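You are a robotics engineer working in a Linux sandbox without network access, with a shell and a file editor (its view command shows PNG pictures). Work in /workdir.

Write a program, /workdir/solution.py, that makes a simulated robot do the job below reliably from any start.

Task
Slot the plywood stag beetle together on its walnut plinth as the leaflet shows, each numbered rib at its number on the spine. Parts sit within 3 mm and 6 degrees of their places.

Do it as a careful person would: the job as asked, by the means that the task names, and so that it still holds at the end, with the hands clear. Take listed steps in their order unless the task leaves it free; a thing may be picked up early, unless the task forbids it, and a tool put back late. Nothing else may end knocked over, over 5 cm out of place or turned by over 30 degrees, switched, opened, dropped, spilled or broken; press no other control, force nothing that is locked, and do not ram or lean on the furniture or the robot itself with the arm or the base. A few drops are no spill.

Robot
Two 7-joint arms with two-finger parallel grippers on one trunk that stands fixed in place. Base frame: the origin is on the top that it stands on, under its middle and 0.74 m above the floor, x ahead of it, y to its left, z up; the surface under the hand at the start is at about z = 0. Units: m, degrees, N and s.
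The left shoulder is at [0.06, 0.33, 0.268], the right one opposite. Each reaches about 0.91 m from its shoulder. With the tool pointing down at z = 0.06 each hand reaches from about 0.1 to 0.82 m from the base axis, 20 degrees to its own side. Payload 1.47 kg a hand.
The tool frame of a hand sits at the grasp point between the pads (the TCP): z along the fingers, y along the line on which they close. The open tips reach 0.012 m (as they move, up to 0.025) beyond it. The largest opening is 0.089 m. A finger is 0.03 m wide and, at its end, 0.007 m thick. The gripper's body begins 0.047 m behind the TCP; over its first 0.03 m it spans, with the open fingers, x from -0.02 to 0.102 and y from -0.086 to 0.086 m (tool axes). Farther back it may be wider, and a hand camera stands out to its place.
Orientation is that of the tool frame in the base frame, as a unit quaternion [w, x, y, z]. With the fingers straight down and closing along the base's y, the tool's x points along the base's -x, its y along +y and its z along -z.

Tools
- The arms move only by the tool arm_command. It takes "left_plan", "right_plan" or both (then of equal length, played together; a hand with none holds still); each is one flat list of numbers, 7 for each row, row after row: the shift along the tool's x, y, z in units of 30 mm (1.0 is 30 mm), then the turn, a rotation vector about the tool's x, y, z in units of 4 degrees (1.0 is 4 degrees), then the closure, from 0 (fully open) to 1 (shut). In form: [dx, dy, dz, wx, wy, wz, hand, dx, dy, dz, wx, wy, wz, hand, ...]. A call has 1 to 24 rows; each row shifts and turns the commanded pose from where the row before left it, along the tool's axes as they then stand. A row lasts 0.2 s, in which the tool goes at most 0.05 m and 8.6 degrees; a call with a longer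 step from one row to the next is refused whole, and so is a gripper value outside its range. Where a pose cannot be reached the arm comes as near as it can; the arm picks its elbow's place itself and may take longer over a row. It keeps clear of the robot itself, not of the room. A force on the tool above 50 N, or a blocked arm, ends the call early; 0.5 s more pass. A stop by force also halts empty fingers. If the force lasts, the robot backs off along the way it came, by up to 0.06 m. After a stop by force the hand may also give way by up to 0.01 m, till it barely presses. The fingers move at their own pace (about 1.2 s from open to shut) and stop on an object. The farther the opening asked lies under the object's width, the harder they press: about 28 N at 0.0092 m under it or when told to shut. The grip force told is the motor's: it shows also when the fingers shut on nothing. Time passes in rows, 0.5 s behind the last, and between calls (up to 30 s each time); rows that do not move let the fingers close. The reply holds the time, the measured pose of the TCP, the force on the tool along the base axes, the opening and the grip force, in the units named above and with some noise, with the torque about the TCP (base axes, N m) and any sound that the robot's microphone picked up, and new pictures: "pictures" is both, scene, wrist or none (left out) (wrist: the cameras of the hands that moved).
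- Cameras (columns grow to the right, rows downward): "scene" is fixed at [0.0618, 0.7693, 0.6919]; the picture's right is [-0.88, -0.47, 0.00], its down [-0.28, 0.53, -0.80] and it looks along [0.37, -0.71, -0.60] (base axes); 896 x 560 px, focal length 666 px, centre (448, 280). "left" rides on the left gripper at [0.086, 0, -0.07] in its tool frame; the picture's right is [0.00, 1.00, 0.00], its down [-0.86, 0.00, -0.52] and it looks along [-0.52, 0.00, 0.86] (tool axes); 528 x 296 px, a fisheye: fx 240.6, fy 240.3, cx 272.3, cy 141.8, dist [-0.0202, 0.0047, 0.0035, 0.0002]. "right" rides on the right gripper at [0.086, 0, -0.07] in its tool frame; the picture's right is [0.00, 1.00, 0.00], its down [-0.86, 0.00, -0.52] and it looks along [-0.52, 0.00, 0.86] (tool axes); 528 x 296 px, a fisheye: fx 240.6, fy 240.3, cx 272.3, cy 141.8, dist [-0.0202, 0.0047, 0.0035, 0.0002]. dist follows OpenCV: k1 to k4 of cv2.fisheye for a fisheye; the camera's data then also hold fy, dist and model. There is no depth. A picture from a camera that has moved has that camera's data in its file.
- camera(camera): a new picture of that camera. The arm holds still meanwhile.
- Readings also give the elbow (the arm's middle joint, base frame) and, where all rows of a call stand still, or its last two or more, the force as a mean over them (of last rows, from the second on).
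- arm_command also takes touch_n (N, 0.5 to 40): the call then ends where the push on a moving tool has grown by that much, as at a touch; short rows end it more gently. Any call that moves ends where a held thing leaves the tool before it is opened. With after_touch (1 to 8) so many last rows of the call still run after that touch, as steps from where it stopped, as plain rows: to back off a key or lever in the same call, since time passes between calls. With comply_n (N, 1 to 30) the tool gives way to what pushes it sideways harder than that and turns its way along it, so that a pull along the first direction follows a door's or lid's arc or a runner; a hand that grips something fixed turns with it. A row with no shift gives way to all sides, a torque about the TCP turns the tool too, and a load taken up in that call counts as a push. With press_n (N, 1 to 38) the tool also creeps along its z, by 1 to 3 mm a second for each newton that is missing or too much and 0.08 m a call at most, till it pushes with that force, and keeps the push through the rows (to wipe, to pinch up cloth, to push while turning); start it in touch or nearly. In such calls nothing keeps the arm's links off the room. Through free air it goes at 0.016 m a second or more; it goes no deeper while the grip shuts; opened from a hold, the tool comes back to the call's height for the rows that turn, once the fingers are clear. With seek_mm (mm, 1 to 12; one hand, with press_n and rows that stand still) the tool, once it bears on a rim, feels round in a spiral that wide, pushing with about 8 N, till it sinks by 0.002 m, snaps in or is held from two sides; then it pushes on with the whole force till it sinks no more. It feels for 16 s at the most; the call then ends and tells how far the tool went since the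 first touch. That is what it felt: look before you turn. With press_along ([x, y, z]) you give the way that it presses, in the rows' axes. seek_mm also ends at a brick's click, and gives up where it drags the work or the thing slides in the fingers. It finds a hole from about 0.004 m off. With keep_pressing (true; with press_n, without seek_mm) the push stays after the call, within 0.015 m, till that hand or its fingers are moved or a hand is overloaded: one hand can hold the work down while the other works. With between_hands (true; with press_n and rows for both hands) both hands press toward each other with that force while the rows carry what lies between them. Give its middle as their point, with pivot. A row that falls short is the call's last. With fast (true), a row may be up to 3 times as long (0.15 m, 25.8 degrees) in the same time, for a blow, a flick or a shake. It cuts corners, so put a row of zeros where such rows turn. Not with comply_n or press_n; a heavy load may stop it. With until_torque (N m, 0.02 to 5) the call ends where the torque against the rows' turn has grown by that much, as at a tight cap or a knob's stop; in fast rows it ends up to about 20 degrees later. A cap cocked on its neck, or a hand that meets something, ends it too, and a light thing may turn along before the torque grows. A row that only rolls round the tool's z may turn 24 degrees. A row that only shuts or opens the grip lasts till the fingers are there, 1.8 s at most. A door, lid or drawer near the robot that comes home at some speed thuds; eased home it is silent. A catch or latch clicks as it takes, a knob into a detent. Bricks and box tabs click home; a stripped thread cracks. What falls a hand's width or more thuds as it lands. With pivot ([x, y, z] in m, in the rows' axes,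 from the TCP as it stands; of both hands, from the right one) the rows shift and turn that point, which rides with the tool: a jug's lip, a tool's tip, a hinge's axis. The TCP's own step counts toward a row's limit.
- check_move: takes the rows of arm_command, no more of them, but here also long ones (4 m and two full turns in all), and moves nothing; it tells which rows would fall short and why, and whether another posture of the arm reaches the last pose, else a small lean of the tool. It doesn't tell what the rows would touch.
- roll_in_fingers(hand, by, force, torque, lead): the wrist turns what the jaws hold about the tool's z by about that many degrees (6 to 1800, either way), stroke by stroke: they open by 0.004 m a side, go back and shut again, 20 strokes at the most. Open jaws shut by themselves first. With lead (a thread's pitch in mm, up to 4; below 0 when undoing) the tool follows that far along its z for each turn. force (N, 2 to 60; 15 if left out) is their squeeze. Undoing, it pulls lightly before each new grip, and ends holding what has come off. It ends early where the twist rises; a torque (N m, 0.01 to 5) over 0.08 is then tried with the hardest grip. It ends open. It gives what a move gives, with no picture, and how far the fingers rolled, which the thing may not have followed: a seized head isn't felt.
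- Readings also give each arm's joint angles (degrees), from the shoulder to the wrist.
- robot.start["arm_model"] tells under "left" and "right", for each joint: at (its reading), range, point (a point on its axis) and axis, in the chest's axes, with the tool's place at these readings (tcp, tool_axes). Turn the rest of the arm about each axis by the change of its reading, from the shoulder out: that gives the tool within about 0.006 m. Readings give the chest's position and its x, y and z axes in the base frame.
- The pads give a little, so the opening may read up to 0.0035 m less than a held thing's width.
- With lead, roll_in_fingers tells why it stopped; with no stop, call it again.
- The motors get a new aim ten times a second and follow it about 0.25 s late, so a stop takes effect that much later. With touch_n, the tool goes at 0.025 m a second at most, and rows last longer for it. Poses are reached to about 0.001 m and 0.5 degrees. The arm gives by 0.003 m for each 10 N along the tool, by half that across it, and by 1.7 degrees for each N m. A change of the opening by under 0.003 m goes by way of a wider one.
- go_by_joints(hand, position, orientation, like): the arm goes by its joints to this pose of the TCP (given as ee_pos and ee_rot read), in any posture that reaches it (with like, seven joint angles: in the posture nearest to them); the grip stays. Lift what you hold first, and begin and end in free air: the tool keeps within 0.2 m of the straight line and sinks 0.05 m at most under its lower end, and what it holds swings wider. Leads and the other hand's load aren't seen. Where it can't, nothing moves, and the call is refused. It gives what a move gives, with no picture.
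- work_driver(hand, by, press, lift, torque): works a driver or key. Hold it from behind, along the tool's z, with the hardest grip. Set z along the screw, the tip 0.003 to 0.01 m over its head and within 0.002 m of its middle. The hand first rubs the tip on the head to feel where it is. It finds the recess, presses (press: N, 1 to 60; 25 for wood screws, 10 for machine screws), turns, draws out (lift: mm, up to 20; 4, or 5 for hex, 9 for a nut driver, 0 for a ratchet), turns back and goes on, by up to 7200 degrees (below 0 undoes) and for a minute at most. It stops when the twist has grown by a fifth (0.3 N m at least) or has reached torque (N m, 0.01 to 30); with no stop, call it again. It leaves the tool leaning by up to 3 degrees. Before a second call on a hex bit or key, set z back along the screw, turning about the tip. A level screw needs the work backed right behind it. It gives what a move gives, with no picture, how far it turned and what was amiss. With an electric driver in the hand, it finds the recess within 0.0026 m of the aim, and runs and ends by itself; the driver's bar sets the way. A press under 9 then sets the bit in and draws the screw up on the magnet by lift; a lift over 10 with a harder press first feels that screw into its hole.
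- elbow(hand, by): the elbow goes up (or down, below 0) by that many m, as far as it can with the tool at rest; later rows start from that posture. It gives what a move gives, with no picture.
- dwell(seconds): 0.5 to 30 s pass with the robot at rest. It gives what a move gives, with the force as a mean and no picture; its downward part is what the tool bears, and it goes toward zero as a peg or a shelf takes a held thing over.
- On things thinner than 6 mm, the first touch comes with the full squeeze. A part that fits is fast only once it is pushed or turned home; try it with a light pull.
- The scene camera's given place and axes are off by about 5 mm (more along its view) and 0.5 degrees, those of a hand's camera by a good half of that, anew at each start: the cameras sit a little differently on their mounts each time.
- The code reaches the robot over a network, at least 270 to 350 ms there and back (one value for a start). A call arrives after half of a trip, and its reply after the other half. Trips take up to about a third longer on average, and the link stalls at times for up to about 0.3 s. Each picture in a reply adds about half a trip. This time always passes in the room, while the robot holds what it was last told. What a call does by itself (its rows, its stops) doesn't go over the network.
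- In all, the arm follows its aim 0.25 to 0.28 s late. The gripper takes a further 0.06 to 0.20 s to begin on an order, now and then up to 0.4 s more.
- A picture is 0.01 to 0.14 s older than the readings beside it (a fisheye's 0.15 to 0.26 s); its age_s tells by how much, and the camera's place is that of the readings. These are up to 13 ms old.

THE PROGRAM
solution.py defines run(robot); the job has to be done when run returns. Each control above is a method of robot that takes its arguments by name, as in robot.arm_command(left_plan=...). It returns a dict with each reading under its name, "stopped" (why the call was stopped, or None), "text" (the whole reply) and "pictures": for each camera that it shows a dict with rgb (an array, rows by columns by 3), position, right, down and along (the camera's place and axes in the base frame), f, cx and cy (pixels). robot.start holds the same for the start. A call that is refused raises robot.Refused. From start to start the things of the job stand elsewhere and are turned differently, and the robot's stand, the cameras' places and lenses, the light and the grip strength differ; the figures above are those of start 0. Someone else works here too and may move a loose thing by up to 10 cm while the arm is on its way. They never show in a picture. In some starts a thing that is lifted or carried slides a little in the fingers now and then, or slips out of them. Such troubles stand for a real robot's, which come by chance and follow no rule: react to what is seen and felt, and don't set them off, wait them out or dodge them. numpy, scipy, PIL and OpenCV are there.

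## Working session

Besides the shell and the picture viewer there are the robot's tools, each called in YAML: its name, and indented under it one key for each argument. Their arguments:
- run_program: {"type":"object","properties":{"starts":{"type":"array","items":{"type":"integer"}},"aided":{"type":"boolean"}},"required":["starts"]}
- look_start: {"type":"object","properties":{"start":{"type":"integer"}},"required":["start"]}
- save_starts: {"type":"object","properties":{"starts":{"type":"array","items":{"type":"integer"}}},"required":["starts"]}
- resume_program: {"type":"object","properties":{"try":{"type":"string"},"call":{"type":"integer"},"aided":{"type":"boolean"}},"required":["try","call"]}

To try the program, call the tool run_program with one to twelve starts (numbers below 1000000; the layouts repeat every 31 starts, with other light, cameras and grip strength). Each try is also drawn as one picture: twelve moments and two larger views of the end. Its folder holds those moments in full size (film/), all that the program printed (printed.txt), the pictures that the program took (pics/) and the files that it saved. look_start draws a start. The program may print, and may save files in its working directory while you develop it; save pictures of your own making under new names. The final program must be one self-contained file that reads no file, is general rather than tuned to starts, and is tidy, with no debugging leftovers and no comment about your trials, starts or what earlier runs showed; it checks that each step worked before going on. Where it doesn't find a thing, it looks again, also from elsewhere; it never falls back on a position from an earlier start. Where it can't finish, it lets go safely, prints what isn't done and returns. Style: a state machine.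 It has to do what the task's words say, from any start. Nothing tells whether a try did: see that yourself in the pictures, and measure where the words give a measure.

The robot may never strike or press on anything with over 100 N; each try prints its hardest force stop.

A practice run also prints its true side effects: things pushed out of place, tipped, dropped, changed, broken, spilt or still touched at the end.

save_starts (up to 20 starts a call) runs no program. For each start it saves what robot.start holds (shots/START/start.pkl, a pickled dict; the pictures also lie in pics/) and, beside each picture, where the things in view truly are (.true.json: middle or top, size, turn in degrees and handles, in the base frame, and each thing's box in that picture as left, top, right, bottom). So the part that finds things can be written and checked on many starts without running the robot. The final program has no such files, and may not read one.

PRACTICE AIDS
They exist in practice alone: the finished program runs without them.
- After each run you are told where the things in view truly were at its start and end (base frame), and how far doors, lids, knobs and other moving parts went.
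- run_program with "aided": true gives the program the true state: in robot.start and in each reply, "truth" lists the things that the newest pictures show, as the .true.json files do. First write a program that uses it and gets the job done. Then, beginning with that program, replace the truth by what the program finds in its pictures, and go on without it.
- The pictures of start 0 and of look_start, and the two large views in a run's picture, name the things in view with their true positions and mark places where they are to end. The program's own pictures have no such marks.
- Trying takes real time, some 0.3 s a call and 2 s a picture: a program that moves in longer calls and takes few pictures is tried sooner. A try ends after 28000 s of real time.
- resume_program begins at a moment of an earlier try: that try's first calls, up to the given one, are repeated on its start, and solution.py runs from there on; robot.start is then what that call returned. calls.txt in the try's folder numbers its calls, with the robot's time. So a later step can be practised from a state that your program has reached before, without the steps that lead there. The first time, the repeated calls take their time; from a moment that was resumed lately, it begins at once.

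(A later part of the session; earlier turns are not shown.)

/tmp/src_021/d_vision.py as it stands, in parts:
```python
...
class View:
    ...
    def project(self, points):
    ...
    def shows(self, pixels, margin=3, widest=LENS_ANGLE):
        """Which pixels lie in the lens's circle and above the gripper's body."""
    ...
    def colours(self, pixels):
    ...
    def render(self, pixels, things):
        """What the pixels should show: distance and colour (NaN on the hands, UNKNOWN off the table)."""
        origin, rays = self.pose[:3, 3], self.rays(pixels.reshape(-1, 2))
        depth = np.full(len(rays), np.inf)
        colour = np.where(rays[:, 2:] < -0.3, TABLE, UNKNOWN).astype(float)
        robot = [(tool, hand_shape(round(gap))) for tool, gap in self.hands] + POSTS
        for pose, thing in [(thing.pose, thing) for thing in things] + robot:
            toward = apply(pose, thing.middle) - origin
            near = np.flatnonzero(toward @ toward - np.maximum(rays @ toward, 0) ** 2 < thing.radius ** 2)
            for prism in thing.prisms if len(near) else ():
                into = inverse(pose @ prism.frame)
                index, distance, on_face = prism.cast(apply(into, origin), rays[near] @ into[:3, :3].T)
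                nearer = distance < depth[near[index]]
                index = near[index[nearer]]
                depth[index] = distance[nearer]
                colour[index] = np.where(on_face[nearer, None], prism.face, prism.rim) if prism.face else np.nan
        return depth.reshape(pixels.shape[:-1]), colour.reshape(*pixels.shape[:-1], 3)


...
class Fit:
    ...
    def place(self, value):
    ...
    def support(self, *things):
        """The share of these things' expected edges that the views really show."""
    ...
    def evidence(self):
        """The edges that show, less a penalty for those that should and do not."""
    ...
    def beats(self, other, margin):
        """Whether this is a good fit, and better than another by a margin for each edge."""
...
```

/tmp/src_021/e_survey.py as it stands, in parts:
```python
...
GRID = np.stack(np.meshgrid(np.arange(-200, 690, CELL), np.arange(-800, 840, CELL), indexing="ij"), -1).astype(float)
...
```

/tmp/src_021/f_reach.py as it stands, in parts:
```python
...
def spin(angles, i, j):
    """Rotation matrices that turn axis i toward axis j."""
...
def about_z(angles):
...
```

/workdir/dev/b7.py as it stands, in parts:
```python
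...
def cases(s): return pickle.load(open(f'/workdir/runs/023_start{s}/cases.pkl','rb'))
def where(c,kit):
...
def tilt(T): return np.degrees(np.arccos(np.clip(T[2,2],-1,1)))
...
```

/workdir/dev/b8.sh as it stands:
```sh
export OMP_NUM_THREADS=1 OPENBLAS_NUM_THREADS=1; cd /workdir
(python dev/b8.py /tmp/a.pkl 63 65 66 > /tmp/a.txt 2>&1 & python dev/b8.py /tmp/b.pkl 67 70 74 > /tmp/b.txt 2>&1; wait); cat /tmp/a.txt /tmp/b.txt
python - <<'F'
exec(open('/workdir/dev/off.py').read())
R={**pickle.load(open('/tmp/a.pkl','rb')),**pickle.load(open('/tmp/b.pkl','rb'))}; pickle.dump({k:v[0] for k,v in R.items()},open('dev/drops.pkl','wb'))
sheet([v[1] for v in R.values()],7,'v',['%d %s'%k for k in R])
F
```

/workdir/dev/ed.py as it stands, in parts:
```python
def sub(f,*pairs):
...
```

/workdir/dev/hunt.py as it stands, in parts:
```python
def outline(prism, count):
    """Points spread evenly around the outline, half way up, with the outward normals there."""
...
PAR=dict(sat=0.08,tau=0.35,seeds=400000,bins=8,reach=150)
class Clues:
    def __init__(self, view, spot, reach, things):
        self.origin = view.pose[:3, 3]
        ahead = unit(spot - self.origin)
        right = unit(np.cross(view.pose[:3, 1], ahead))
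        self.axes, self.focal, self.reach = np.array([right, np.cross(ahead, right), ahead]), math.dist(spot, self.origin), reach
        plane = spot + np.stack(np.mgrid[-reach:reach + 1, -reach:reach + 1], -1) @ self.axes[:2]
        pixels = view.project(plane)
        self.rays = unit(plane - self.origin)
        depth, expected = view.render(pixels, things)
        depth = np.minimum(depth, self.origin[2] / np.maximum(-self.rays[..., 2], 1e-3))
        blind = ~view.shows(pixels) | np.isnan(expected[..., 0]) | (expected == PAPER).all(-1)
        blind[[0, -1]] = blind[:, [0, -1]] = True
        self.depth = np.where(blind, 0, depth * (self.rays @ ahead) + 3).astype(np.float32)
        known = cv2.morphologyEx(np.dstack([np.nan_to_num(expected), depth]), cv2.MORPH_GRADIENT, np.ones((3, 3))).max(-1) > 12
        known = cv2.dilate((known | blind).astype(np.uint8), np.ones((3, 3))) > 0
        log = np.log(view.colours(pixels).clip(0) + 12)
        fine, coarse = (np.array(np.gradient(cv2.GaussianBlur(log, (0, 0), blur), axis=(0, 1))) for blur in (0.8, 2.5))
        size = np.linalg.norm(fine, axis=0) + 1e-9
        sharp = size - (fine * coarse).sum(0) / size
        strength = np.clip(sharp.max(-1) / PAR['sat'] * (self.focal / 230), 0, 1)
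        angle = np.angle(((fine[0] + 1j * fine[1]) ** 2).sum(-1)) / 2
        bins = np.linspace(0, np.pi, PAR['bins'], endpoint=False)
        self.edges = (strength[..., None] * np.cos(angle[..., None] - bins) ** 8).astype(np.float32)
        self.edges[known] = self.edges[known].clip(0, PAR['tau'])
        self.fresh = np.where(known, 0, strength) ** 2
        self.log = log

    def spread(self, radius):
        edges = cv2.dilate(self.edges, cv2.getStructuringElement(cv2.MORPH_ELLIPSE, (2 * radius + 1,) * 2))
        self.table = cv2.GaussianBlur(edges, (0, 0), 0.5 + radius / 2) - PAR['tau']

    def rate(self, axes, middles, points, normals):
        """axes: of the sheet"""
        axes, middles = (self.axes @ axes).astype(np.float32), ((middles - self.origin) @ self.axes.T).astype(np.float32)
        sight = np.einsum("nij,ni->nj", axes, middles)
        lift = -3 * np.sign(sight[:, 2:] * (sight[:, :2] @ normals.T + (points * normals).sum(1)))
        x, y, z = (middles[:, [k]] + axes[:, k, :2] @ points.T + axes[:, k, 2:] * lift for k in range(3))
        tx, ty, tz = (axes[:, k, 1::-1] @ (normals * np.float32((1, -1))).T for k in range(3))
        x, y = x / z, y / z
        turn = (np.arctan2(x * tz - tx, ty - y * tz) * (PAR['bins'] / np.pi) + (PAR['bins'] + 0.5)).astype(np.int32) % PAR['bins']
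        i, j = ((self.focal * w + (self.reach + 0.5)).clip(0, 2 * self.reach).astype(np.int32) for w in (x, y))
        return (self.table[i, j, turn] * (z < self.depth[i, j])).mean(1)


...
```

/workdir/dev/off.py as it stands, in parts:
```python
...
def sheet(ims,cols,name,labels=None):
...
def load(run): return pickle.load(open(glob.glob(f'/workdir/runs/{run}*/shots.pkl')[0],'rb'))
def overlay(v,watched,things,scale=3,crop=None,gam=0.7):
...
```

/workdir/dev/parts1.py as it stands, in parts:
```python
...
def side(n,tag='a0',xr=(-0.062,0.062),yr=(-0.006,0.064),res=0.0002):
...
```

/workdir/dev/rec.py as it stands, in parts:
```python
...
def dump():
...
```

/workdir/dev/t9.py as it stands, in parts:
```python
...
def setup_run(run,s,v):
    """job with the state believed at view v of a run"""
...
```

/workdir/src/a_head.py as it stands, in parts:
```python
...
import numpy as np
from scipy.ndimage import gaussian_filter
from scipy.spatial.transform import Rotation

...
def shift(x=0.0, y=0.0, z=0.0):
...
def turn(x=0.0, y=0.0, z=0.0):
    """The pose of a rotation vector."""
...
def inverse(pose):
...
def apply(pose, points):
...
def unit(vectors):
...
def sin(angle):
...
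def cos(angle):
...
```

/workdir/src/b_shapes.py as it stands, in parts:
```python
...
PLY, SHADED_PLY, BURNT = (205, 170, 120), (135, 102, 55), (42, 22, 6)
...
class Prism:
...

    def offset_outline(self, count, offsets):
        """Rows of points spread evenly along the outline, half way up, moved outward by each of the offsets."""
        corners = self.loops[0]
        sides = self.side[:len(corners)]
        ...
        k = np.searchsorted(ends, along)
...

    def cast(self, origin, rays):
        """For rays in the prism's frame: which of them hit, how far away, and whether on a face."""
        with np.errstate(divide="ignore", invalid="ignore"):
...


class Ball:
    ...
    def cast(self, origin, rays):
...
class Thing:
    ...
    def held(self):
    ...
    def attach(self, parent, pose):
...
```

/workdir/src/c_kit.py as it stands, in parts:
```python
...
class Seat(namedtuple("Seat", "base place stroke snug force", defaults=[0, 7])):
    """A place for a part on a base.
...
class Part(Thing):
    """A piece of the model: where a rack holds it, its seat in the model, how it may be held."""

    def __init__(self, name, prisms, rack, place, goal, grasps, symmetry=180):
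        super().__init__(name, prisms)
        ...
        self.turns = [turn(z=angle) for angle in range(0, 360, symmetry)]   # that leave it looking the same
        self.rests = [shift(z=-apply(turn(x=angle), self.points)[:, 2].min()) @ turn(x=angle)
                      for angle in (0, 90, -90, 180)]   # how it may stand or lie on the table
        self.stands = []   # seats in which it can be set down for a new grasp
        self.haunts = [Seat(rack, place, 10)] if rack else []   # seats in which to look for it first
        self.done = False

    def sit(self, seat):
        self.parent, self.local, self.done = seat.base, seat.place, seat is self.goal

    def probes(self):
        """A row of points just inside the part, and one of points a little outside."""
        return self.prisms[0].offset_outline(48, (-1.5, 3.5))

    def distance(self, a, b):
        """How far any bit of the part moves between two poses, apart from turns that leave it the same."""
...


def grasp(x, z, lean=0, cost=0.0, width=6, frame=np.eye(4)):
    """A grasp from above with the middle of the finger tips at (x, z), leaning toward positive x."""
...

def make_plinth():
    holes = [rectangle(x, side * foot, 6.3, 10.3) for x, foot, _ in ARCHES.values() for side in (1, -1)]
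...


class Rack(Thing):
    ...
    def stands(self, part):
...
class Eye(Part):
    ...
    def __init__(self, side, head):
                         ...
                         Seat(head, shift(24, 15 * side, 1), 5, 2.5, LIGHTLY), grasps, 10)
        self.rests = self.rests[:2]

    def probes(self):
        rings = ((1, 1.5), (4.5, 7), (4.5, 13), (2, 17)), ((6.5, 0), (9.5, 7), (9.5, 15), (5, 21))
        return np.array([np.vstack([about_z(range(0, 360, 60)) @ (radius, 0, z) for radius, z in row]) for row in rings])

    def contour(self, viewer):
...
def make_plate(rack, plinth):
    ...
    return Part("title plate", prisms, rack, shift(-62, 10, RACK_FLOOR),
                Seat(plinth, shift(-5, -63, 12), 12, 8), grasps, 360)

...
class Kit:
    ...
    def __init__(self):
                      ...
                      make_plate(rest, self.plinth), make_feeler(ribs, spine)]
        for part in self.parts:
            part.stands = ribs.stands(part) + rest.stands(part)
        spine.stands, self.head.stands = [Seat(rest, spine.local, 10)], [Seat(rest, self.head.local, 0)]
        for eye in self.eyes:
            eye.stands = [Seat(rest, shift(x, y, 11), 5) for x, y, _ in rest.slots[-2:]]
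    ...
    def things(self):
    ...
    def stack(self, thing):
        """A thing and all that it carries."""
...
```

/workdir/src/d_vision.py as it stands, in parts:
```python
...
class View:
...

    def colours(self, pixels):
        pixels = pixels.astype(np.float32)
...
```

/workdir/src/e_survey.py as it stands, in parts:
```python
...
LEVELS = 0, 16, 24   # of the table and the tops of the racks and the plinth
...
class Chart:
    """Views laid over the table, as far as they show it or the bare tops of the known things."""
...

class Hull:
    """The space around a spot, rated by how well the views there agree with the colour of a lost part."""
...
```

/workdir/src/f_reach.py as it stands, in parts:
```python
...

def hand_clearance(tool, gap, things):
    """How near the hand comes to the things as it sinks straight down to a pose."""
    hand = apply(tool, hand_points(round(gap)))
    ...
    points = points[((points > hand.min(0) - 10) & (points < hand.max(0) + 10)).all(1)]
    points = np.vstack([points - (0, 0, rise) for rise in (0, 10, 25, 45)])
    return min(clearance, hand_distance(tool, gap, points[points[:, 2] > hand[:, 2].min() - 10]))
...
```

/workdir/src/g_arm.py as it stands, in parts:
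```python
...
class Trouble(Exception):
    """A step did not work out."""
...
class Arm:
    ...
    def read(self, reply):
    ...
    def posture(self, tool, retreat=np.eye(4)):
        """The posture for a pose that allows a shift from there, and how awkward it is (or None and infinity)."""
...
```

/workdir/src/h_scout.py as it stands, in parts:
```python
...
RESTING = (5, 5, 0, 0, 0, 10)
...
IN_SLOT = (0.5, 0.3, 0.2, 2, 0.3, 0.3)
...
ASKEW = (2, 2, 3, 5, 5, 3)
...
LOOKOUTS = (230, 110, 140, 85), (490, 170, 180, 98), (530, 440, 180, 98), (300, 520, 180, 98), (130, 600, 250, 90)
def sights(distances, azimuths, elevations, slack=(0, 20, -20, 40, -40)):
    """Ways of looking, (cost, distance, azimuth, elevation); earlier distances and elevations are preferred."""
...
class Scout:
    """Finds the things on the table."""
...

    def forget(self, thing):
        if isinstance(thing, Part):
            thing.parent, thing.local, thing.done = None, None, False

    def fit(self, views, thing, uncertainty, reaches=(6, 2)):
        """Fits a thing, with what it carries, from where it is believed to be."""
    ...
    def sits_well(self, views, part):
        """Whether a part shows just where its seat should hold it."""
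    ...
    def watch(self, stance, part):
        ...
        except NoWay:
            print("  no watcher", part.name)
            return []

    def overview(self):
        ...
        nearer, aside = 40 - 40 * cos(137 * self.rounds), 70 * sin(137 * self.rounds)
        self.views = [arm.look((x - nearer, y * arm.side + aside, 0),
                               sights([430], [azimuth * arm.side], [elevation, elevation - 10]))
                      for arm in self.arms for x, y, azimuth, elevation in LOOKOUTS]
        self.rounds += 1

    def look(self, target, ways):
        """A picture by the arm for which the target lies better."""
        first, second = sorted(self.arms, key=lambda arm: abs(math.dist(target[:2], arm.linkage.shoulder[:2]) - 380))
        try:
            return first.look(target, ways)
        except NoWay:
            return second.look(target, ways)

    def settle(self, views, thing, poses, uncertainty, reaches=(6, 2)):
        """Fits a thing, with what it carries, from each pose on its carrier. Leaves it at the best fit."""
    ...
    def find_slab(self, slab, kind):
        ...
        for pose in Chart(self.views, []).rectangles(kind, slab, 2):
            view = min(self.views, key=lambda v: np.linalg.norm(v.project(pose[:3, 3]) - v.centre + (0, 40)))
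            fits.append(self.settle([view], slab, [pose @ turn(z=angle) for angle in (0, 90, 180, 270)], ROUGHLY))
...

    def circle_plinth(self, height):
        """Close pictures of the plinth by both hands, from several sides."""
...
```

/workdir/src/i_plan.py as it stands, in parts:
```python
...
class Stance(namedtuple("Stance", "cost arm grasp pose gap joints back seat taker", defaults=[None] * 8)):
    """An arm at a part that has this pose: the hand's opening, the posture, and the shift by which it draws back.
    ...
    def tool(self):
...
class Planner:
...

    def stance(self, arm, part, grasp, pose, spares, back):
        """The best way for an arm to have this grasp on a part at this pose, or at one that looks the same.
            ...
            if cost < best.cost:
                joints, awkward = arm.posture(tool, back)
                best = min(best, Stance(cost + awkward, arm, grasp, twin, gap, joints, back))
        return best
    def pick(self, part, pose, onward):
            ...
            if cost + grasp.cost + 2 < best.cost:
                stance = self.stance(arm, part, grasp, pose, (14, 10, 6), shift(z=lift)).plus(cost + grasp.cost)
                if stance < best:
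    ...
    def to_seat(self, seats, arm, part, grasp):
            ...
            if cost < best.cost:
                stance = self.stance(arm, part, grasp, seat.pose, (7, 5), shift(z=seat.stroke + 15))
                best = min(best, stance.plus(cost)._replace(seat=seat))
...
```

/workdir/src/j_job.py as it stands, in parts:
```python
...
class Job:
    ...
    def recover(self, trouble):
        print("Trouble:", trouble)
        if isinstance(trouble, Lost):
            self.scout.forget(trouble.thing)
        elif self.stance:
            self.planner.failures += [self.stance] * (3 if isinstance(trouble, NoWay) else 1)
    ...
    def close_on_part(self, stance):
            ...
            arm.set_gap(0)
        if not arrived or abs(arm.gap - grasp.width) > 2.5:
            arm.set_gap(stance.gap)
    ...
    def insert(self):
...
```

View /workdir/pics/v.png

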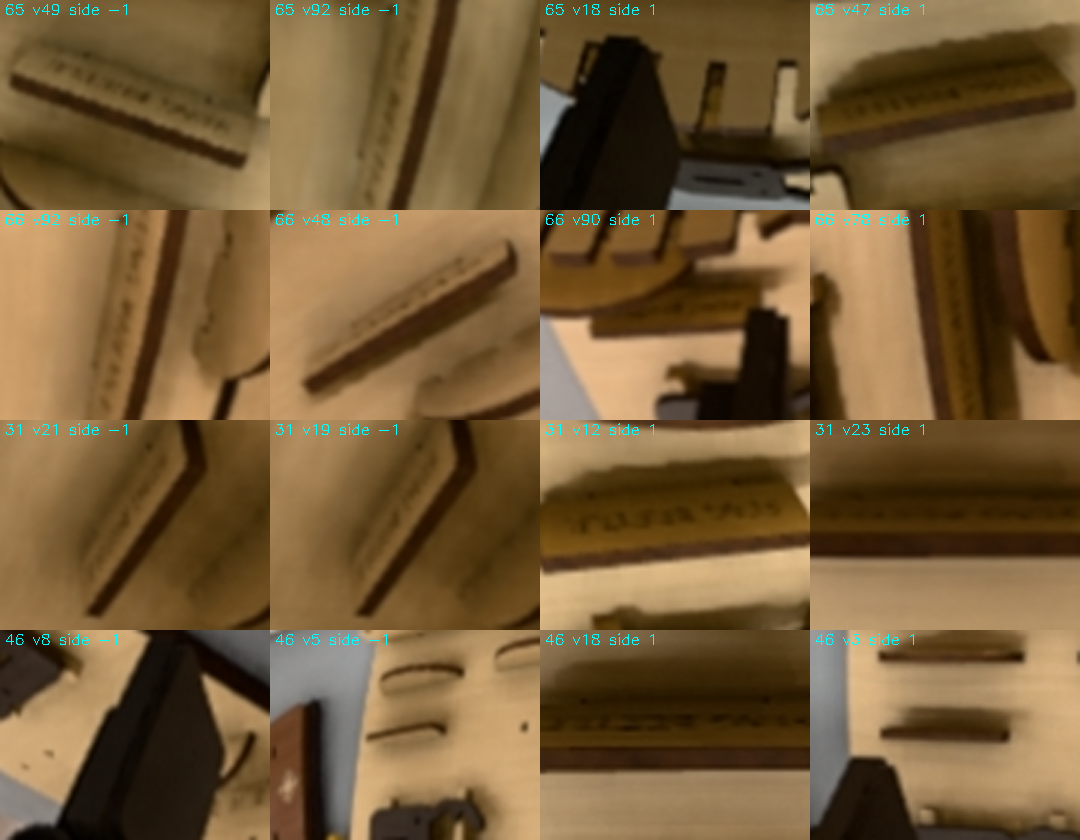

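```bash
cd /workdir && grep -n "rests" /tmp/src_021/*.py; grep -n -A8 "def covered" /tmp/src_021/e_survey.py; cat dev/ed.py; python - <<'F'
import sys; sys.path.insert(0,'dev')
from ed import sub
s=open('src/e_survey.py').read()
s=s[:s.index('class Hull:')]+'''class Clues:
    """The sharp edges around a spot that no known thing explains, in a view redrawn at a pixel to the millimetre."""

    TURNS, NEUTRAL = 8, 0.35   # directions told apart; the strength that speaks neither for nor against an edge

    def __init__(self, view, things, spot, reach):
        self.origin, self.focal, self.reach = view.pose[:3, 3], math.dist(spot, view.pose[:3, 3]), reach
        ahead = unit(spot - self.origin)
        right = unit(np.cross(view.pose[:3, 1], ahead))
        self.axes = np.array([right, np.cross(ahead, right), ahead])
        screen = spot + np.stack(np.mgrid[-reach:reach + 1, -reach:reach + 1], -1) @ self.axes[:2]
        pixels, self.rays = view.project(screen), unit(screen - self.origin)
        depth, expected = view.render(pixels, things)
        depth = np.minimum(depth, self.origin[2] / np.maximum(-self.rays[..., 2], 0.01))
        blind = np.pad((~view.shows(pixels) | np.isnan(expected[..., 0]))[1:-1, 1:-1], 1, constant_values=True)
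        self.depth = np.where(blind, 0, depth * (self.rays @ ahead) + 3)
        steps = cv2.morphologyEx(np.dstack([np.nan_to_num(expected), self.depth]), cv2.MORPH_GRADIENT, np.ones((5, 5)))
        explained = blind | (steps.max(-1) > 20)
        strength, angle = self.sharp_edges(view.colours(pixels))
        self.fresh = np.where(explained, 0, strength) ** 2
        self.edges = (np.minimum(strength, np.where(explained, self.NEUTRAL, 1))[..., None]
                      * np.cos(angle[..., None] - np.pi * np.arange(self.TURNS) / self.TURNS) ** 8).astype(np.float32)
        self.merit = None

    def sharp_edges(self, image):
        """Per pixel, how much steeper the picture is than at a coarser scale, unlike at a shadow, and which way."""
        fine, coarse = (np.array(np.gradient(cv2.GaussianBlur(np.log(image.clip(0) + 12), (0, 0), blur), axis=(0, 1)))
                        for blur in (0.8, 2.5))
        excess = (fine * (fine - coarse)).sum(0) / (np.linalg.norm(fine, axis=0) + 1e-9)
        return (excess.max(-1) * self.focal / 18).clip(0, 1), np.angle(((fine[0] + 1j * fine[1]) ** 2).sum(-1)) / 2

    def tolerate(self, radius):
        """From now on counts edges that miss by so many pixels."""
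        edges = cv2.dilate(self.edges, cv2.getStructuringElement(cv2.MORPH_ELLIPSE, (2 * radius + 1,) * 2))
        self.merit = cv2.GaussianBlur(edges, (0, 0), 0.5 + radius / 2) - self.NEUTRAL

    def rate(self, poses, points, normals):
        """How well the silhouette of a sheet with this outline meets the edges, at each of the poses."""
        axes, middles = (np.float32(self.axes @ a) for a in (poses[..., :3], poses[..., 3:] - self.origin[:, None]))
        sight = (axes * middles).sum(1)
        face = -3 * np.sign(sight[:, 2:] * (sight[:, :2] @ normals.T + (points * normals).sum(1)))
        x, y, z = (middles[:, k] + axes[:, k, :2] @ points.T + axes[:, k, 2:] * face for k in range(3))
        dx, dy, dz = (axes[:, k, 1:2] * normals[:, 0] - axes[:, k, :1] * normals[:, 1] for k in range(3))
        turns = np.rint(np.arctan2(x * dz - z * dx, z * dy - y * dz) * (self.TURNS / np.pi)).astype(int) % self.TURNS
        i, j = (np.rint(self.focal * w / z + self.reach).clip(0, 2 * self.reach).astype(int) for w in (x, y))
        return (self.merit[i, j, turns] * (z < self.depth[i, j])).mean(1)


class Hunt:
    """Seeks the poses around a spot at which a sheet explains the clues in several views at once."""

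    RANGE = 110
    FLOORS = 0, 0, 6, 16, 16, 16, 16, 24, 32, 40, 48   # heights at which it may rest, each as often as is likely

    def __init__(self, views, things, part, spot):
        self.part, self.spot, self.random = part, spot, np.random.default_rng(0)
        self.clues = [Clues(view, things, np.r_[spot, 25], self.RANGE + int(part.radius)) for view in views]
        points, self.normals = part.prisms[0].outline(96)
        self.points, self.frame = points - points.mean(0), part.prisms[0].frame @ shift(*points.mean(0))

    def seeds(self, number):
        """Random poses, many of them square, each with some point of the outline on some unexplained edge."""
        random, fresh = self.random, np.array([clues.fresh for clues in self.clues], float) + 1e-9
        view, *pixel = np.unravel_index(random.choice(fresh.size, number, p=fresh.ravel() / fresh.sum()), fresh.shape)
        rays = np.array([clues.rays for clues in self.clues])[(view, *pixel)]
        origins = np.array([clues.origin for clues in self.clues])[view]
        angles = random.uniform(0, 360, (number, 3))
        angles -= angles % (1, 90, 180) * (random.random((number, 3)) < (0, 0.3, 0.5))
        axes = about_z(angles[:, 0]) @ spin(angles[:, 1], 1, 2) @ about_z(angles[:, 2])
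        anchors = np.einsum("nij,nj->ni", axes, np.c_[random.choice(self.points, number), random.choice((-3, 3), number)])
        lowest = (axes[:, 2, :2] @ self.points[:40].T).min(1) - 3 * np.abs(axes[:, 2, 2])
        heights = random.choice(self.FLOORS, number) + anchors[:, 2] - lowest
        middles = origins + rays * ((heights - origins[:, 2]) / rays[:, 2])[:, None] - anchors
        return np.dstack([axes, middles])[np.linalg.norm(middles[:, :2] - self.spot, axis=1) < self.RANGE]

    def rate(self, poses, count):
        """The merits of poses by so many points of the outline. One view alone counts for little."""
        batches = np.array_split(poses, 1 + len(poses) // 4000)
        merits = np.array([np.concatenate([clues.rate(batch, self.points[:count], self.normals[:count])
                                           for batch in batches]) for clues in self.clues])
        return merits.sum(0) - 0.7 * merits.max(0)

    def improve(self, poses, count, size):
        """For each pose the best of some that lie a random step away."""
        steps = np.insert(self.random.normal(0, size, (len(poses), 9, 6)), 0, 0, axis=1).reshape(-1, 6)
        levers = np.r_[self.points.std(0)[::-1], np.linalg.norm(self.points.std(0))]
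        tried = poses.repeat(10, axis=0)
        tried[..., :3] = tried[..., :3] @ Rotation.from_rotvec(steps[:, 3:] / levers).as_matrix()
        tried[..., 3] += steps[:, :3]
        return tried[10 * np.arange(len(poses)) + self.rate(tried, count).reshape(-1, 10).argmax(1)]

    def poses(self):
        """A few unlike poses of the part, the likeliest first."""
        poses, found = self.seeds(800000), []
        for radius, count, keep, rounds in ((3, 6, 60000, 0), (3, 16, 8000, 0), (3, 48, 1200, 5), (2, 64, 400, 5),
                                            (1, 96, 150, 5), (0, 96, 100, 5), (0, 96, 100, 0)):
            for clues in self.clues:
                clues.tolerate(radius)
            poses = poses[np.argsort(-self.rate(poses, count))[:keep]]
            for _ in range(rounds):
                poses = self.improve(poses, count, 0.6 * (radius + 1))
        for pose in poses:
            pose = np.vstack([pose, (0, 0, 0, 1)]) @ inverse(self.frame)
            if len(found) < 8 and all(self.part.distance(pose, other) > 5 for other in found):
                found.append(pose)
        return found


def levelled(part):
    """The nearest pose in which a part would stand or lie squarely on the table, a rack or the plinth."""
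    axis, middle = np.abs(part.pose[2, :3]).argmax(), shift(*part.centre)
    up = part.pose[:3, axis] * np.sign(part.pose[2, axis])
    pose = middle @ turn(*np.degrees(np.cross(up, (0, 0, 1)))) @ inverse(middle) @ part.pose
    return shift(z=min(np.subtract(LEVELS, apply(pose, part.points)[:, 2].min()), key=abs)) @ pose
'''
open('src/e_survey.py','w').write(s)
s=open('src/b_shapes.py').read()
a=s.index('    def offset_outline'); b=s.index('    def cast(self, origin, rays):\n        """For rays')
s=s[:a]+'''    def outline(self, count):
        """Points of the outline, in such an order that the first few lie all around it, with the outward normals."""
        corners = self.loops[0]
        sides = self.side[:len(corners)]
        ends = np.linalg.norm(sides, axis=1).cumsum()
        along = (0.618 * np.arange(count) + 0.01) % 1 * ends[-1]
        k = np.searchsorted(ends, along)
        points = corners[k] + sides[k] + unit(sides[k]) * (along - ends[k])[:, None]
        normals = unit(sides[k])[:, ::-1] * (1, -1) * np.sign(cv2.contourArea(np.float32(corners), True))
        return np.float32(points), np.float32(normals)

'''+s[b:]
open('src/b_shapes.py','w').write(s)
sub('a_head.py',('from scipy.ndimage import gaussian_filter\n',''))
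sub('d_vision.py',('''                colour[index] = np.where(on_face[nearer, None], prism.face, prism.rim) if prism.face else np.nan
''','''                face = PLY if prism.face == SHADED_PLY and abs(into[2, 2]) > 0.7 else prism.face
                colour[index] = np.where(on_face[nearer, None], face, prism.rim) if face else np.nan
'''))
F
```

```text
/tmp/src_021/c_kit.py:35:        self.rests = [np.eye(4)]   # how it may stand or lie on the table
/tmp/src_021/c_kit.py:152:        self.rests.append(shift(z=6.5) @ turn(x=90) @ shift(z=-12))
/tmp/src_021/h_scout.py:166:        for rest in part.rests:
81:    def covered(self, part, pose):
82-        """How much of a part at this pose has its colour, with nothing known to explain that."""
83-        return self.shares(LOOKS_LIKE[part.prisms[0].face], apply(pose, 0.8 * part.points + 0.2 * part.middle)[None]).mean()
84-
85-    @staticmethod
86-    def peaks(score, apart, count):
87-        for _ in range(count):
88-            cell = np.unravel_index(score.argmax(), score.shape)
89-            if score[cell] > 0.02:
def sub(f,*pairs):
    f='/workdir/src/'+f; s=open(f).read()
    for a,b in pairs:
        assert s.count(a)==1,(s.count(a),a)
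        s=s.replace(a,b)
    open(f,'w').write(s)
```

```bash
cd /workdir && python - <<'F'
import sys; sys.path.insert(0,'dev')
from ed import sub
sub('c_kit.py',
('''    """A piece of the model: where a rack holds it, its seat in the model, how it may be held."""

    def __init__(self, name, prisms, rack, place, goal, grasps, symmetry=180):''',
'''    """A piece of the model: where a rack holds it, its seat in the model, how it may be held."""

    def __init__(self, name, prisms, rack, place, goal, grasps, symmetry=180):'''),
('''        self.rests = [shift(z=-apply(turn(x=angle), self.points)[:, 2].min()) @ turn(x=angle)
                      for angle in (0, 90, -90, 180)]   # how it may stand or lie on the table
''',''),
('''        self.done = False

    def sit''','''        self.spare_grasps = []   # for when it has fallen
        self.last_spot, self.done = None, False

    def sit'''),
('''    def probes(self):
        """A row of points just inside the part, and one of points a little outside."""
        return self.prisms[0].offset_outline(48, (-1.5, 3.5))
''','''    def lose(self):
        self.last_spot = self.centre[:2] if self.known else self.last_spot
        self.parent, self.local, self.done = None, None, False

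    def found_loose(self, pose):
        self.attach(None, pose)
        if pose[2, 2] < 0.99 or pose[2, 3] > 3 or self.haunts:
            self.grasps, self.spare_grasps = self.grasps + self.spare_grasps, []
'''),
('''def make_plinth():''','''def edge_grasps(sheet, x):
    """Grasps across the height of a sheet that lies on either face."""
    strip = sheet.points[np.abs(sheet.points[:, 0] - x) < 15.5, 2]
    return [grasp(x, -1.7, 0, 4, round(np.ptp(strip)), shift(z=strip.min() + np.ptp(strip) / 2) @ turn(x=angle))
            for angle in (90, -90)]


def face_grasps(sheet):
    """Grasps from all around on the outermost bits of a sheet."""
    grasps = []
    for lean in range(0, 361 // len(sheet.turns) + 1, 30):
        x, _, z = sheet.points[np.argmax(sheet.points @ (sin(lean) + 0.05, 0, cos(lean)))]
        grasps.append(grasp(x - 13 * sin(lean), z - 13 * cos(lean), lean)._replace(cost=7))
    return grasps


def make_plinth():'''),
('''        self.rests = self.rests[:2]

    def probes(self):
        rings = ((1, 1.5), (4.5, 7), (4.5, 13), (2, 17)), ((6.5, 0), (9.5, 7), (9.5, 15), (5, 21))
        return np.array([np.vstack([about_z(range(0, 360, 60)) @ (radius, 0, z) for radius, z in row]) for row in rings])
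''','''        self.rests = [np.eye(4), *(turn(z=angle) @ shift(0, 12, 6.5) @ turn(x=90) for angle in range(0, 360, 15))]
'''),
('''Seat(plinth, shift(-5, -63, 12), 12, 8), grasps, 360)''','''Seat(plinth, shift(-5, -63, 12), 12, 8), grasps)'''),
('''        for part in self.parts:
            part.stands = ribs.stands(part) + rest.stands(part)
        spine.stands, self.head.stands = [Seat(rest, spine.local, 10)], [Seat(rest, self.head.local, 0)]
''','''        for part in set(self.parts) - {self.head, *self.eyes}:
            waists = (0, 40) if part in self.arches else (-45, 35) if part is spine else (0, 17)
            part.spare_grasps = sum((edge_grasps(part, x) for x in waists), face_grasps(part))
            part.stands = ribs.stands(part) + rest.stands(part)
        spine.stands, self.head.stands = [Seat(rest, spine.local, 10)], [Seat(rest, self.head.local, 0)]
        self.head.spare_grasps = [grasp(x, 1.3, 0, 4, 54) for x in (12, -9)]
'''))
sub('f_reach.py',
('''def hand_clearance(tool, gap, things):
    """How near the hand comes to the things as it sinks straight down to a pose."""''',
'''def way_out(tool):
    """The direction nearest to straight up in which open fingers slide off what lies between them."""
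    return unit((0, 0, 1) - tool[2, 1] * tool[:3, 1])


def hand_clearance(tool, gap, things):
    """How near the hand comes to the things as it sinks to a pose."""'''),
('points - (0, 0, rise) for rise','points - rise * way_out(tool) for rise'))
sub('i_plan.py',
('def stance(self, arm, part, grasp, pose, spares, back):','def stance(self, arm, part, grasp, pose, spares, lift):'),
('''                joints, awkward = arm.posture(tool, back)
                best = min(best, Stance(cost + awkward''','''                back = shift(*lift * way_out(tool))
                joints, awkward = arm.posture(tool, back)
                best = min(best, Stance(cost + awkward'''),
('(14, 10, 6), shift(z=lift))','(14, 10, 6), lift)'),
('(7, 5), shift(z=seat.stroke + 15))','(7, 5), seat.stroke + 15)'))
s=open('src/h_scout.py').read()
a=s.index('    def circle_plinth'); 
s=s[:a]+'''    @staticmethod
    def circle(arm, centre):
        """Close pictures of a point from as many of three sides as the arm gets to."""
        views, bearing = [], math.degrees(math.atan2(*(centre - arm.linkage.shoulder)[1::-1]))
        for side, elevations in ((100, (55, 65)), (180, (85, 95)), (-100, (55, 65))):
            with suppress(NoWay):
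                views.append(arm.look(centre, sights((220, 270), [bearing + side], elevations)))
        return views

    def circle_plinth(self, height):
        return [view for arm in self.arms[::-1] for view in self.circle(arm, apply(self.kit.plinth.pose, (0, 0, height)))]

    def close_views(self, centre):
        """Pictures of a point from close by, eked out with the overview where too few can be had."""
        views = []
        for arm in self.arms_for(centre):
            views += self.circle(arm, centre) if len(views) < 3 else []
        return views + sorted(self.views, key=lambda view: view.off_centre(centre))[:max(3 - len(views), 0)]

    def find_seated(self, part, seat):
        """Looks for a part in a seat, where it may also sit askew or too high."""
        views = self.close_views(apply(seat.pose, part.middle))
        part.sit(seat)
        with suppress(Lost):
            if self.sits_well(views, part) and self.fit(views, part, IN_SLOT, (3, 2)).support(part) > 0.5:
                return True
        raised = [shift(z=share * seat.stroke) @ seat.place for share in (0, 0.25, 0.5, 0.75, 1)]
        part.done = False
        if self.settle(views, part, raised, ASKEW, (8, 3, 2)).support(part) < 0.6:
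            part.local = None
        return part.known

    def recognise(self, views, part, spot):
        """The pose in which the views show a loose part near a spot, if they do."""
        things, part.parent = self.kit.things(), None
        if part.glossy:
            spots = Chart(views, things).spots(part, np.linalg.norm(GRID - spot, axis=-1) < 50, 1)
            if not spots:
                return None
            floor = shift(*spots[0], self.kit.level(spots[0]))
            found = self.settle(views, part, [floor @ rest for rest in part.rests], RESTING, (7, 3, 2)).support() > 0.45
        else:
            askew = self.settle(views, part, Hunt(views, things, part, spot).poses(), ASKEW, (4, 2, 2))
            square = self.settle(views, part, [levelled(part)], RESTING, (3, 2))
            best = askew if askew.beats(square, 0.15) else square
            best.place(best.value)
            found = best.evidence() > 45
        pose, part.local = part.pose, None
        return pose if found else None

    def find_loose(self, part):
        """Looks closely where a part was last, and wherever the overview shows a patch of its colour."""
        likelihood, spots = (np.abs(GRID[..., 1] - self.kit.leaflet.pose[1, 3]) < 620) & (GRID[..., 0] > -70), []
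        if part.last_spot is not None:
            likelihood = likelihood * (0.4 + np.exp(-(np.linalg.norm(GRID - part.last_spot, axis=-1) / 150) ** 2))
            spots = [] if part.glossy else [part.last_spot]
        for spot in spots + Chart(self.views, self.kit.things()).spots(part, likelihood, 4):
            pose = self.recognise(self.close_views(np.r_[spot, 15]), part, spot)
            if pose is not None and math.dist(spot, apply(pose, part.middle)[:2]) > 40:
                centre = apply(pose, part.middle)
                pose = self.recognise(self.close_views(centre), part, centre[:2])
            if pose is not None:
                return part.found_loose(pose)
        raise Trouble(f"the {part.name} is not to be seen")
'''
open('src/h_scout.py','w').write(s)
sub('h_scout.py',
('''    def forget(self, thing):
        if isinstance(thing, Part):
            thing.parent, thing.local, thing.done = None, None, False

''',''),
('''        self.views = [arm.look((x - nearer, y * arm.side + aside, 0),
                               sights([430], [azimuth * arm.side], [elevation, elevation - 10]))
                      for arm in self.arms for x, y, azimuth, elevation in LOOKOUTS]
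        self.rounds += 1

    def look(self, target, ways):
        """A picture by the arm for which the target lies better."""
        first, second = sorted(self.arms, key=lambda arm: abs(math.dist(target[:2], arm.linkage.shoulder[:2]) - 380))
        try:
            return first.look(target, ways)
        except NoWay:
            return second.look(target, ways)
''','''        self.views, self.rounds = [], self.rounds + 1
        for arm, (x, y, azimuth, elevation) in itertools.product(self.arms, LOOKOUTS):
            with suppress(NoWay):
                self.views.append(arm.look((x - nearer, y * arm.side + aside, 0),
                                           sights([430], [azimuth * arm.side], [elevation, elevation - 10])))
        if len(self.views) < len(LOOKOUTS):
            raise Trouble("the table cannot be overlooked")

    def arms_for(self, target):
        """The arms, the one first for which the target lies better."""
        return sorted(self.arms, key=lambda arm: abs(math.dist(target[:2], arm.linkage.shoulder[:2]) - 380))
'''),
('''key=lambda v: np.linalg.norm(v.project(pose[:3, 3]) - v.centre + (0, 40)))''','''key=lambda view: view.off_centre(pose[:3, 3]))'''),
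('''            print("  no watcher", part.name)
''',''))
sub('d_vision.py',('''    def colours(self, pixels):''','''    def off_centre(self, point):
        """How many pixels a point lies from where the camera sees best."""
        return np.linalg.norm(self.project(point) - self.centre + (0, 40))

    def colours(self, pixels):'''))
sub('j_job.py',('''        if isinstance(trouble, Lost):
            self.scout.forget(trouble.thing)
        elif self.stance:''','''        if isinstance(trouble, Lost) and trouble.thing in self.kit.parts:
            trouble.thing.lose()
        elif self.stance and not isinstance(trouble, Lost):'''),
('abs(arm.gap - grasp.width) > 2.5:','not -3.5 < arm.gap - grasp.width < 2.5:'))
F
cat > dev/b8.py <<'F'
exec(open('/workdir/dev/b7.py').read())
import os
res={}; LOG=[]
_s=Scout.settle
def st(self,*a):
    f=_s(self,*a); LOG.append((f.evidence(),f.support(),a[1].pose)); return f
Scout.settle=st
for s in map(int,sys.argv[2:]):
    C=cases(s); found={}
    for c in C:
        job,kit,V=setup_run('023',s,c['first']); sc=job.scout; N={p.name:p for p in kit.parts}; p=N[c['name']]
        for n,T in found.items(): N[n].attach(None,T)
        t0=time.time(); views=V[c['first']+10:c['end']]; w=where(c,kit); last=apply(c['last'],p.middle)
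        if p.name=='spine': found['spine']=p.stands[0].pose; continue
        LOG.clear(); T=sc.recognise(views,p,w[:2]+(5,-5)); ok=T is not None
        if ok: found[p.name]=T
        else: T=LOG[0][2]
        ctr=apply(T,p.middle); e=np.linalg.norm(ctr-w)
        print(s,'%-15s'%p.name,'from last %3.0f'%math.dist(ctr[:2],last[:2]),' | '.join('%4.0f %.2f'%l[:2] for l in LOG),'err %.1f tilt %.0f/%d'%(e,tilt(T),c['truth']['tilt']) if c['truth'] else 'z %.0f tilt %.0f'%(ctr[2],tilt(T)),'%.0fs'%(time.time()-t0),'' if ok else 'NONE',flush=True)
        p.attach(None,T); res[s,p.name]=(T,overlay(V[c['end']-1],[p],kit.things(),2,(225,195)))
pickle.dump(res,open(sys.argv[1],'wb'))
F
time sh dev/b8.sh
```

```text
63 title plate     from last  96  -68 0.46 | -198 0.21 z 27 tilt 56 5s NONE
63 left wing rail  from last   0  172 0.78 |  167 0.77 err 0.3 tilt 0/0 6s 
63 rib 7           from last   3  119 0.98 |   12 0.63 err 1.4 tilt 3/0 5s 
63 neck            from last  63  228 0.98 |  223 0.97 err 0.5 tilt 180/180 4s 
63 narrow leg arch from last   0  328 0.97 |  320 0.97 err 0.5 tilt 0/0 4s 
63 rib 1           from last   4   64 0.91 |  -48 0.42 err 0.6 tilt 18/16 5s 
63 head            from last   3  723 0.92 |  172 0.68 z 29 tilt 0 6s 
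65 rib 3           from last  24   60 0.71 |  -98 0.44 err 0.8 tilt 47/48 6s 
65 right wing rail from last  23  290 0.93 | -152 0.42 z 17 tilt 87 4s 
65 rib 8           from last   7  114 0.92 |  -50 0.48 err 1.0 tilt 14/11 5s 
65 neck            from last  69   82 0.77 | -168 0.22 err 0.8 tilt 26/24 4s 
65 wide leg arch   from last   1  278 0.96 | -106 0.46 err 0.2 tilt 0/0 7s 
65 head            from last   1  621 0.88 | -124 0.54 z 29 tilt 180 5s 
66 rib 6           from last  18  108 0.82 |   88 0.76 err 1.0 tilt 0/0 4s 
66 left wing rail  from last   1   80 0.68 |   80 0.68 err 0.2 tilt 0/0 4s 
66 feeler          from last   5  138 0.89 |  -18 0.53 err 0.4 tilt 4/3 5s 
66 neck            from last  78   78 0.74 | -116 0.39 err 1.2 tilt 169/169 4s 
66 head            from last   0  638 0.88 |   22 0.61 z 29 tilt 0 5s 
66 narrow leg arch from last   1  239 0.92 |  -76 0.48 err 0.9 tilt 0/0 6s 
67 rib 6           from last   8   66 0.81 | -123 0.34 err 0.6 tilt 5/7 5s 
67 medium leg arch from last   9  290 0.93 | -120 0.47 err 0.4 tilt 6/6 5s 
67 title plate     from last  14  180 0.97 |  188 0.97 z 19 tilt 90 5s 
67 head            from last   2  762 0.93 |   78 0.63 z 29 tilt 0 5s 
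67 neck            from last  64  222 0.96 |  218 0.96 err 0.7 tilt 180/180 3s 
67 left wing rail  from last  64  -59 0.36 |  -94 0.34 err 84.0 tilt 2/90 5s NONE
67 feeler          from last  28  185 0.87 |  182 0.87 err 0.3 tilt 90/90 4s 
70 right wing rail from last   2  206 0.96 |  -48 0.50 z 26 tilt 3 6s 
70 wide leg arch   from last   7  384 0.98 | -248 0.35 err 0.7 tilt 9/9 5s 
70 head            from last  13  789 0.95 |   95 0.64 z 29 tilt 180 5s 
70 rib 7           from last  61  206 0.97 |  208 0.97 err 0.4 tilt 90/90 4s 
70 rib 2           from last   5  113 0.81 |  104 0.79 err 0.6 tilt 0/0 4s 
70 neck            from last  74  228 0.97 |  224 0.96 err 0.2 tilt 90/90 3s 
70 title plate     from last 109  232 0.98 |  230 0.97 z 16 tilt 180 4s 
74 right wing rail from last   2  224 0.98 | -108 0.39 z 26 tilt 4 5s 
74 rib 6           from last  15  104 0.81 | -212 0.18 err 1.0 tilt 43/43 5s 
74 rib 8           from last  34  132 0.94 |  -62 0.43 err 0.4 tilt 106/106 5s 
74 medium leg arch from last   6  348 0.93 |  346 0.93 err 0.6 tilt 90/90 4s 
74 head            from last   1  573 0.87 | -350 0.42 z 18 tilt 163 4s 
74 title plate     from last   8  128 0.77 |  154 0.80 z 32 tilt 0 4s 
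74 neck            from last  18  222 0.96 |  222 0.96 err 0.5 tilt 90/90 4s 
real	1m39.358s
user	3m5.428s
sys	0m7.476s
```

```bash
cd /workdir && cat > dev/b9.py <<'F'
exec(open('/workdir/dev/b7.py').read())
D=pickle.load(open('dev/drops.pkl','rb'))
def case(s,name):
    found={}
    for c in cases(s):
        if c['name']==name: break
        if (s,c['name']) in D: found[c['name']]=D[s,c['name']]
    job,kit,V=setup_run('023',s,c['first']); N={p.name:p for p in kit.parts}
    for n,T in found.items(): N[n].attach(None,T)
    return job,kit,N[name],V[c['first']+10:c['end']],where(c,kit),V[c['first']:c['first']+10]
F
python - <<'F'
exec(open('/workdir/dev/b9.py').read())
ims=[]
for s,n in ((67,'left wing rail'),(63,'title plate')):
    job,kit,p,views,w,_=case(s,n); H=Hunt(views,kit.things(),p,w[:2]+(5,-5))
    ims+=[v.colours(v.project(c.origin+c.rays)).transpose(1,0,2) for v,c in zip(views,H.clues)]+[255*(c.edges.max(-1)*(c.depth>0)).T for c in H.clues]
sheet(ims,3,'v')
F
```

```text
(no output)
```

View /workdir/pics/v.png

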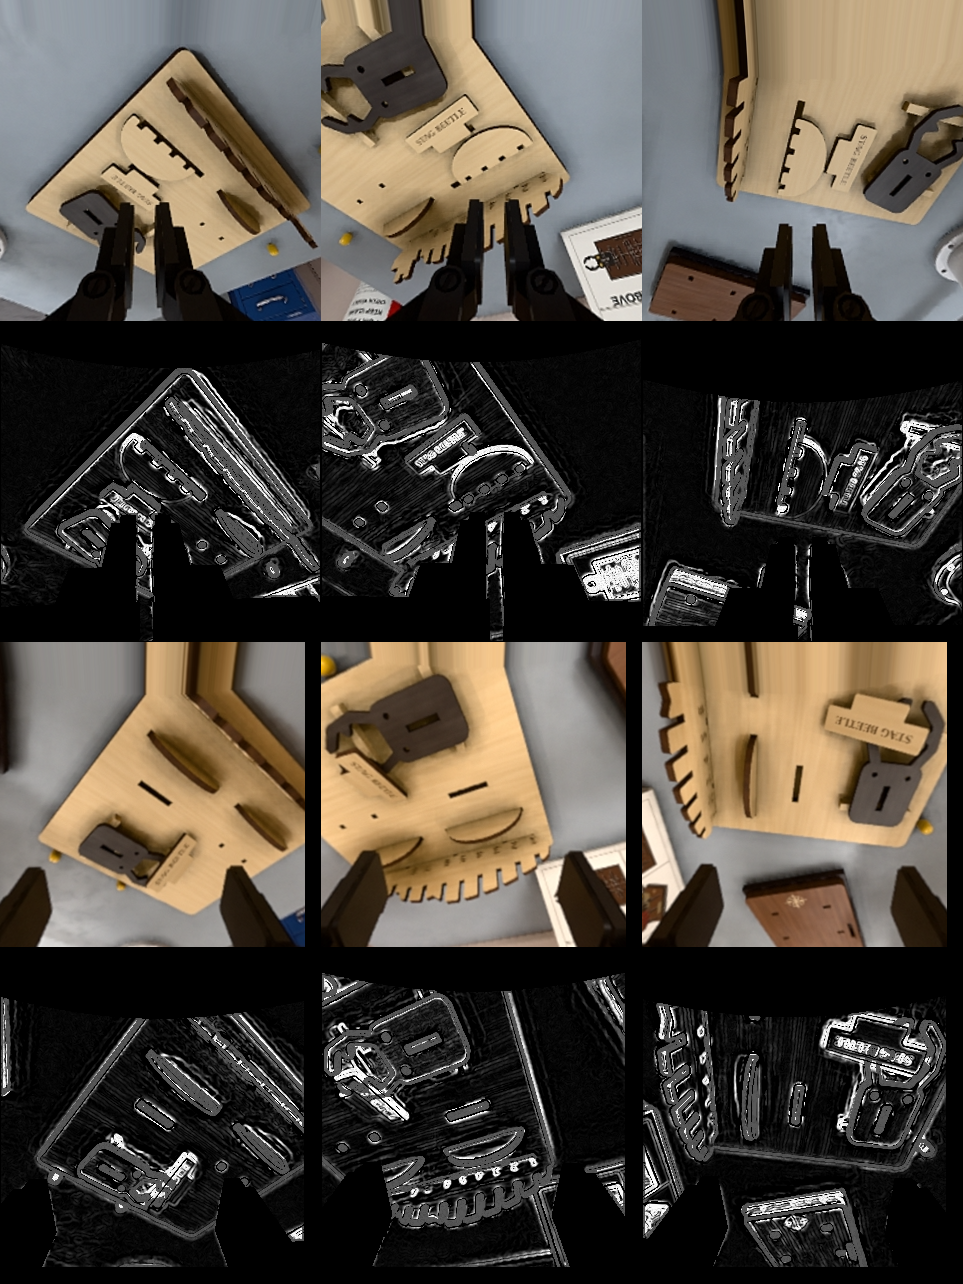

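```bash
cd /workdir && python - <<'F'
import sys; sys.path.insert(0,'dev')
from ed import sub
sub('e_survey.py',
('''    def rate(self, poses, points, normals):
        """How well the silhouette of a sheet with this outline meets the edges, at each of the poses."""
''','''    def rate(self, poses, points, normals, pale):
        """How well the silhouette of a sheet with this outline meets the edges, at each of the poses.

        A pale sheet need not show where its dark rim is turned away.
        """
'''),
('''        face = -3 * np.sign(sight[:, 2:] * (sight[:, :2] @ normals.T + (points * normals).sum(1)))
''','''        averted = sight[:, :2] @ normals.T + (points * normals).sum(1)
        face = -3 * np.sign(sight[:, 2:] * averted)
'''),
('''        return (self.merit[i, j, turns] * (z < self.depth[i, j])).mean(1)
''','''        merit = self.merit[i, j, turns] * (z < self.depth[i, j])
        return (np.where(averted > 0, merit.clip(-0.05) / 2, merit) if pale else merit).mean(1)
'''),
('''        batches = np.array_split(poses, 1 + len(poses) // 4000)
        merits = np.array([np.concatenate([clues.rate(batch, self.points[:count], self.normals[:count])
''','''        batches, pale = np.array_split(poses, 1 + len(poses) // 4000), self.part.prisms[0].face == SHADED_PLY
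        merits = np.array([np.concatenate([clues.rate(batch, self.points[:count], self.normals[:count], pale)
'''),
('''            if len(found) < 8 and all(self.part.distance(pose, other) > 5 for other in found):''',
'''            if len(found) < 10 and all(self.part.distance(pose, other) > 4 + len(found) for other in found):'''))
F
cat > dev/b10.py <<'F'
exec(open('/workdir/dev/b9.py').read())
L=[(67,'left wing rail'),(63,'title plate'),(67,'title plate'),(65,'neck'),(66,'left wing rail'),(65,'right wing rail'),(63,'left wing rail'),(74,'title plate')]
for s,n in L[int(sys.argv[1])::2]:
    job,kit,p,views,w,_=case(s,n); out=[]
    if (s,n)==L[1]: w=np.array([330,-155,0])
    for off in ((5,-5),(25,10),(-20,20),(0,-30)):
        T=job.scout.recognise(views,p,w[:2]+off); out.append('none' if T is None else '%s %.0f'%(apply(T,p.middle).round(),tilt(T)))
    print(s,n,w,*out,flush=True)
F
export OMP_NUM_THREADS=1; python dev/b10.py 0 & python dev/b10.py 1; wait
```

```text
63 title plate [ 330 -155    0] [ 320. -168.   33.] 92 [ 320. -168.   33.] 92 [ 320. -168.   33.] 91 [ 320. -168.   33.] 91
67 left wing rail [ 355. -383.   19.] [ 355. -383.   19.] 90 [ 355. -383.   19.] 90 [ 355. -383.   19.] 90 [ 355. -383.   19.] 90
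65 neck [334. 507.  28.] [335. 507.  28.] 26 [335. 507.  28.] 26 [335. 507.  28.] 26 [335. 507.  28.] 26
67 title plate [ 329.89 -399.44   20.  ] [ 317. -403.   19.] 90 [ 317. -403.   19.] 90 [ 317. -403.   19.] 90 [ 317. -403.   19.] 90
65 right wing rail [345.76 -21.42  20.  ] [325. -11.  17.] 87 [325. -11.  17.] 87 [325. -11.  17.] 87 [325. -11.  17.] 87
66 left wing rail [ 413. -360.   36.] [ 413. -360.   36.] 0 [ 413. -360.   36.] 0 [ 413. -360.   36.] 0 [ 413. -360.   36.] 0
74 title plate [377.42 -41.25  20.  ] [379. -33.  32.] 0 [379. -33.  32.] 0 [379. -33.  32.] 0 [379. -33.  32.] 0
63 left wing rail [408. -65.  36.] [408. -65.  36.] 0 [408. -65.  36.] 0 [408. -65.  36.] 0 [408. -65.  36.] 0
```

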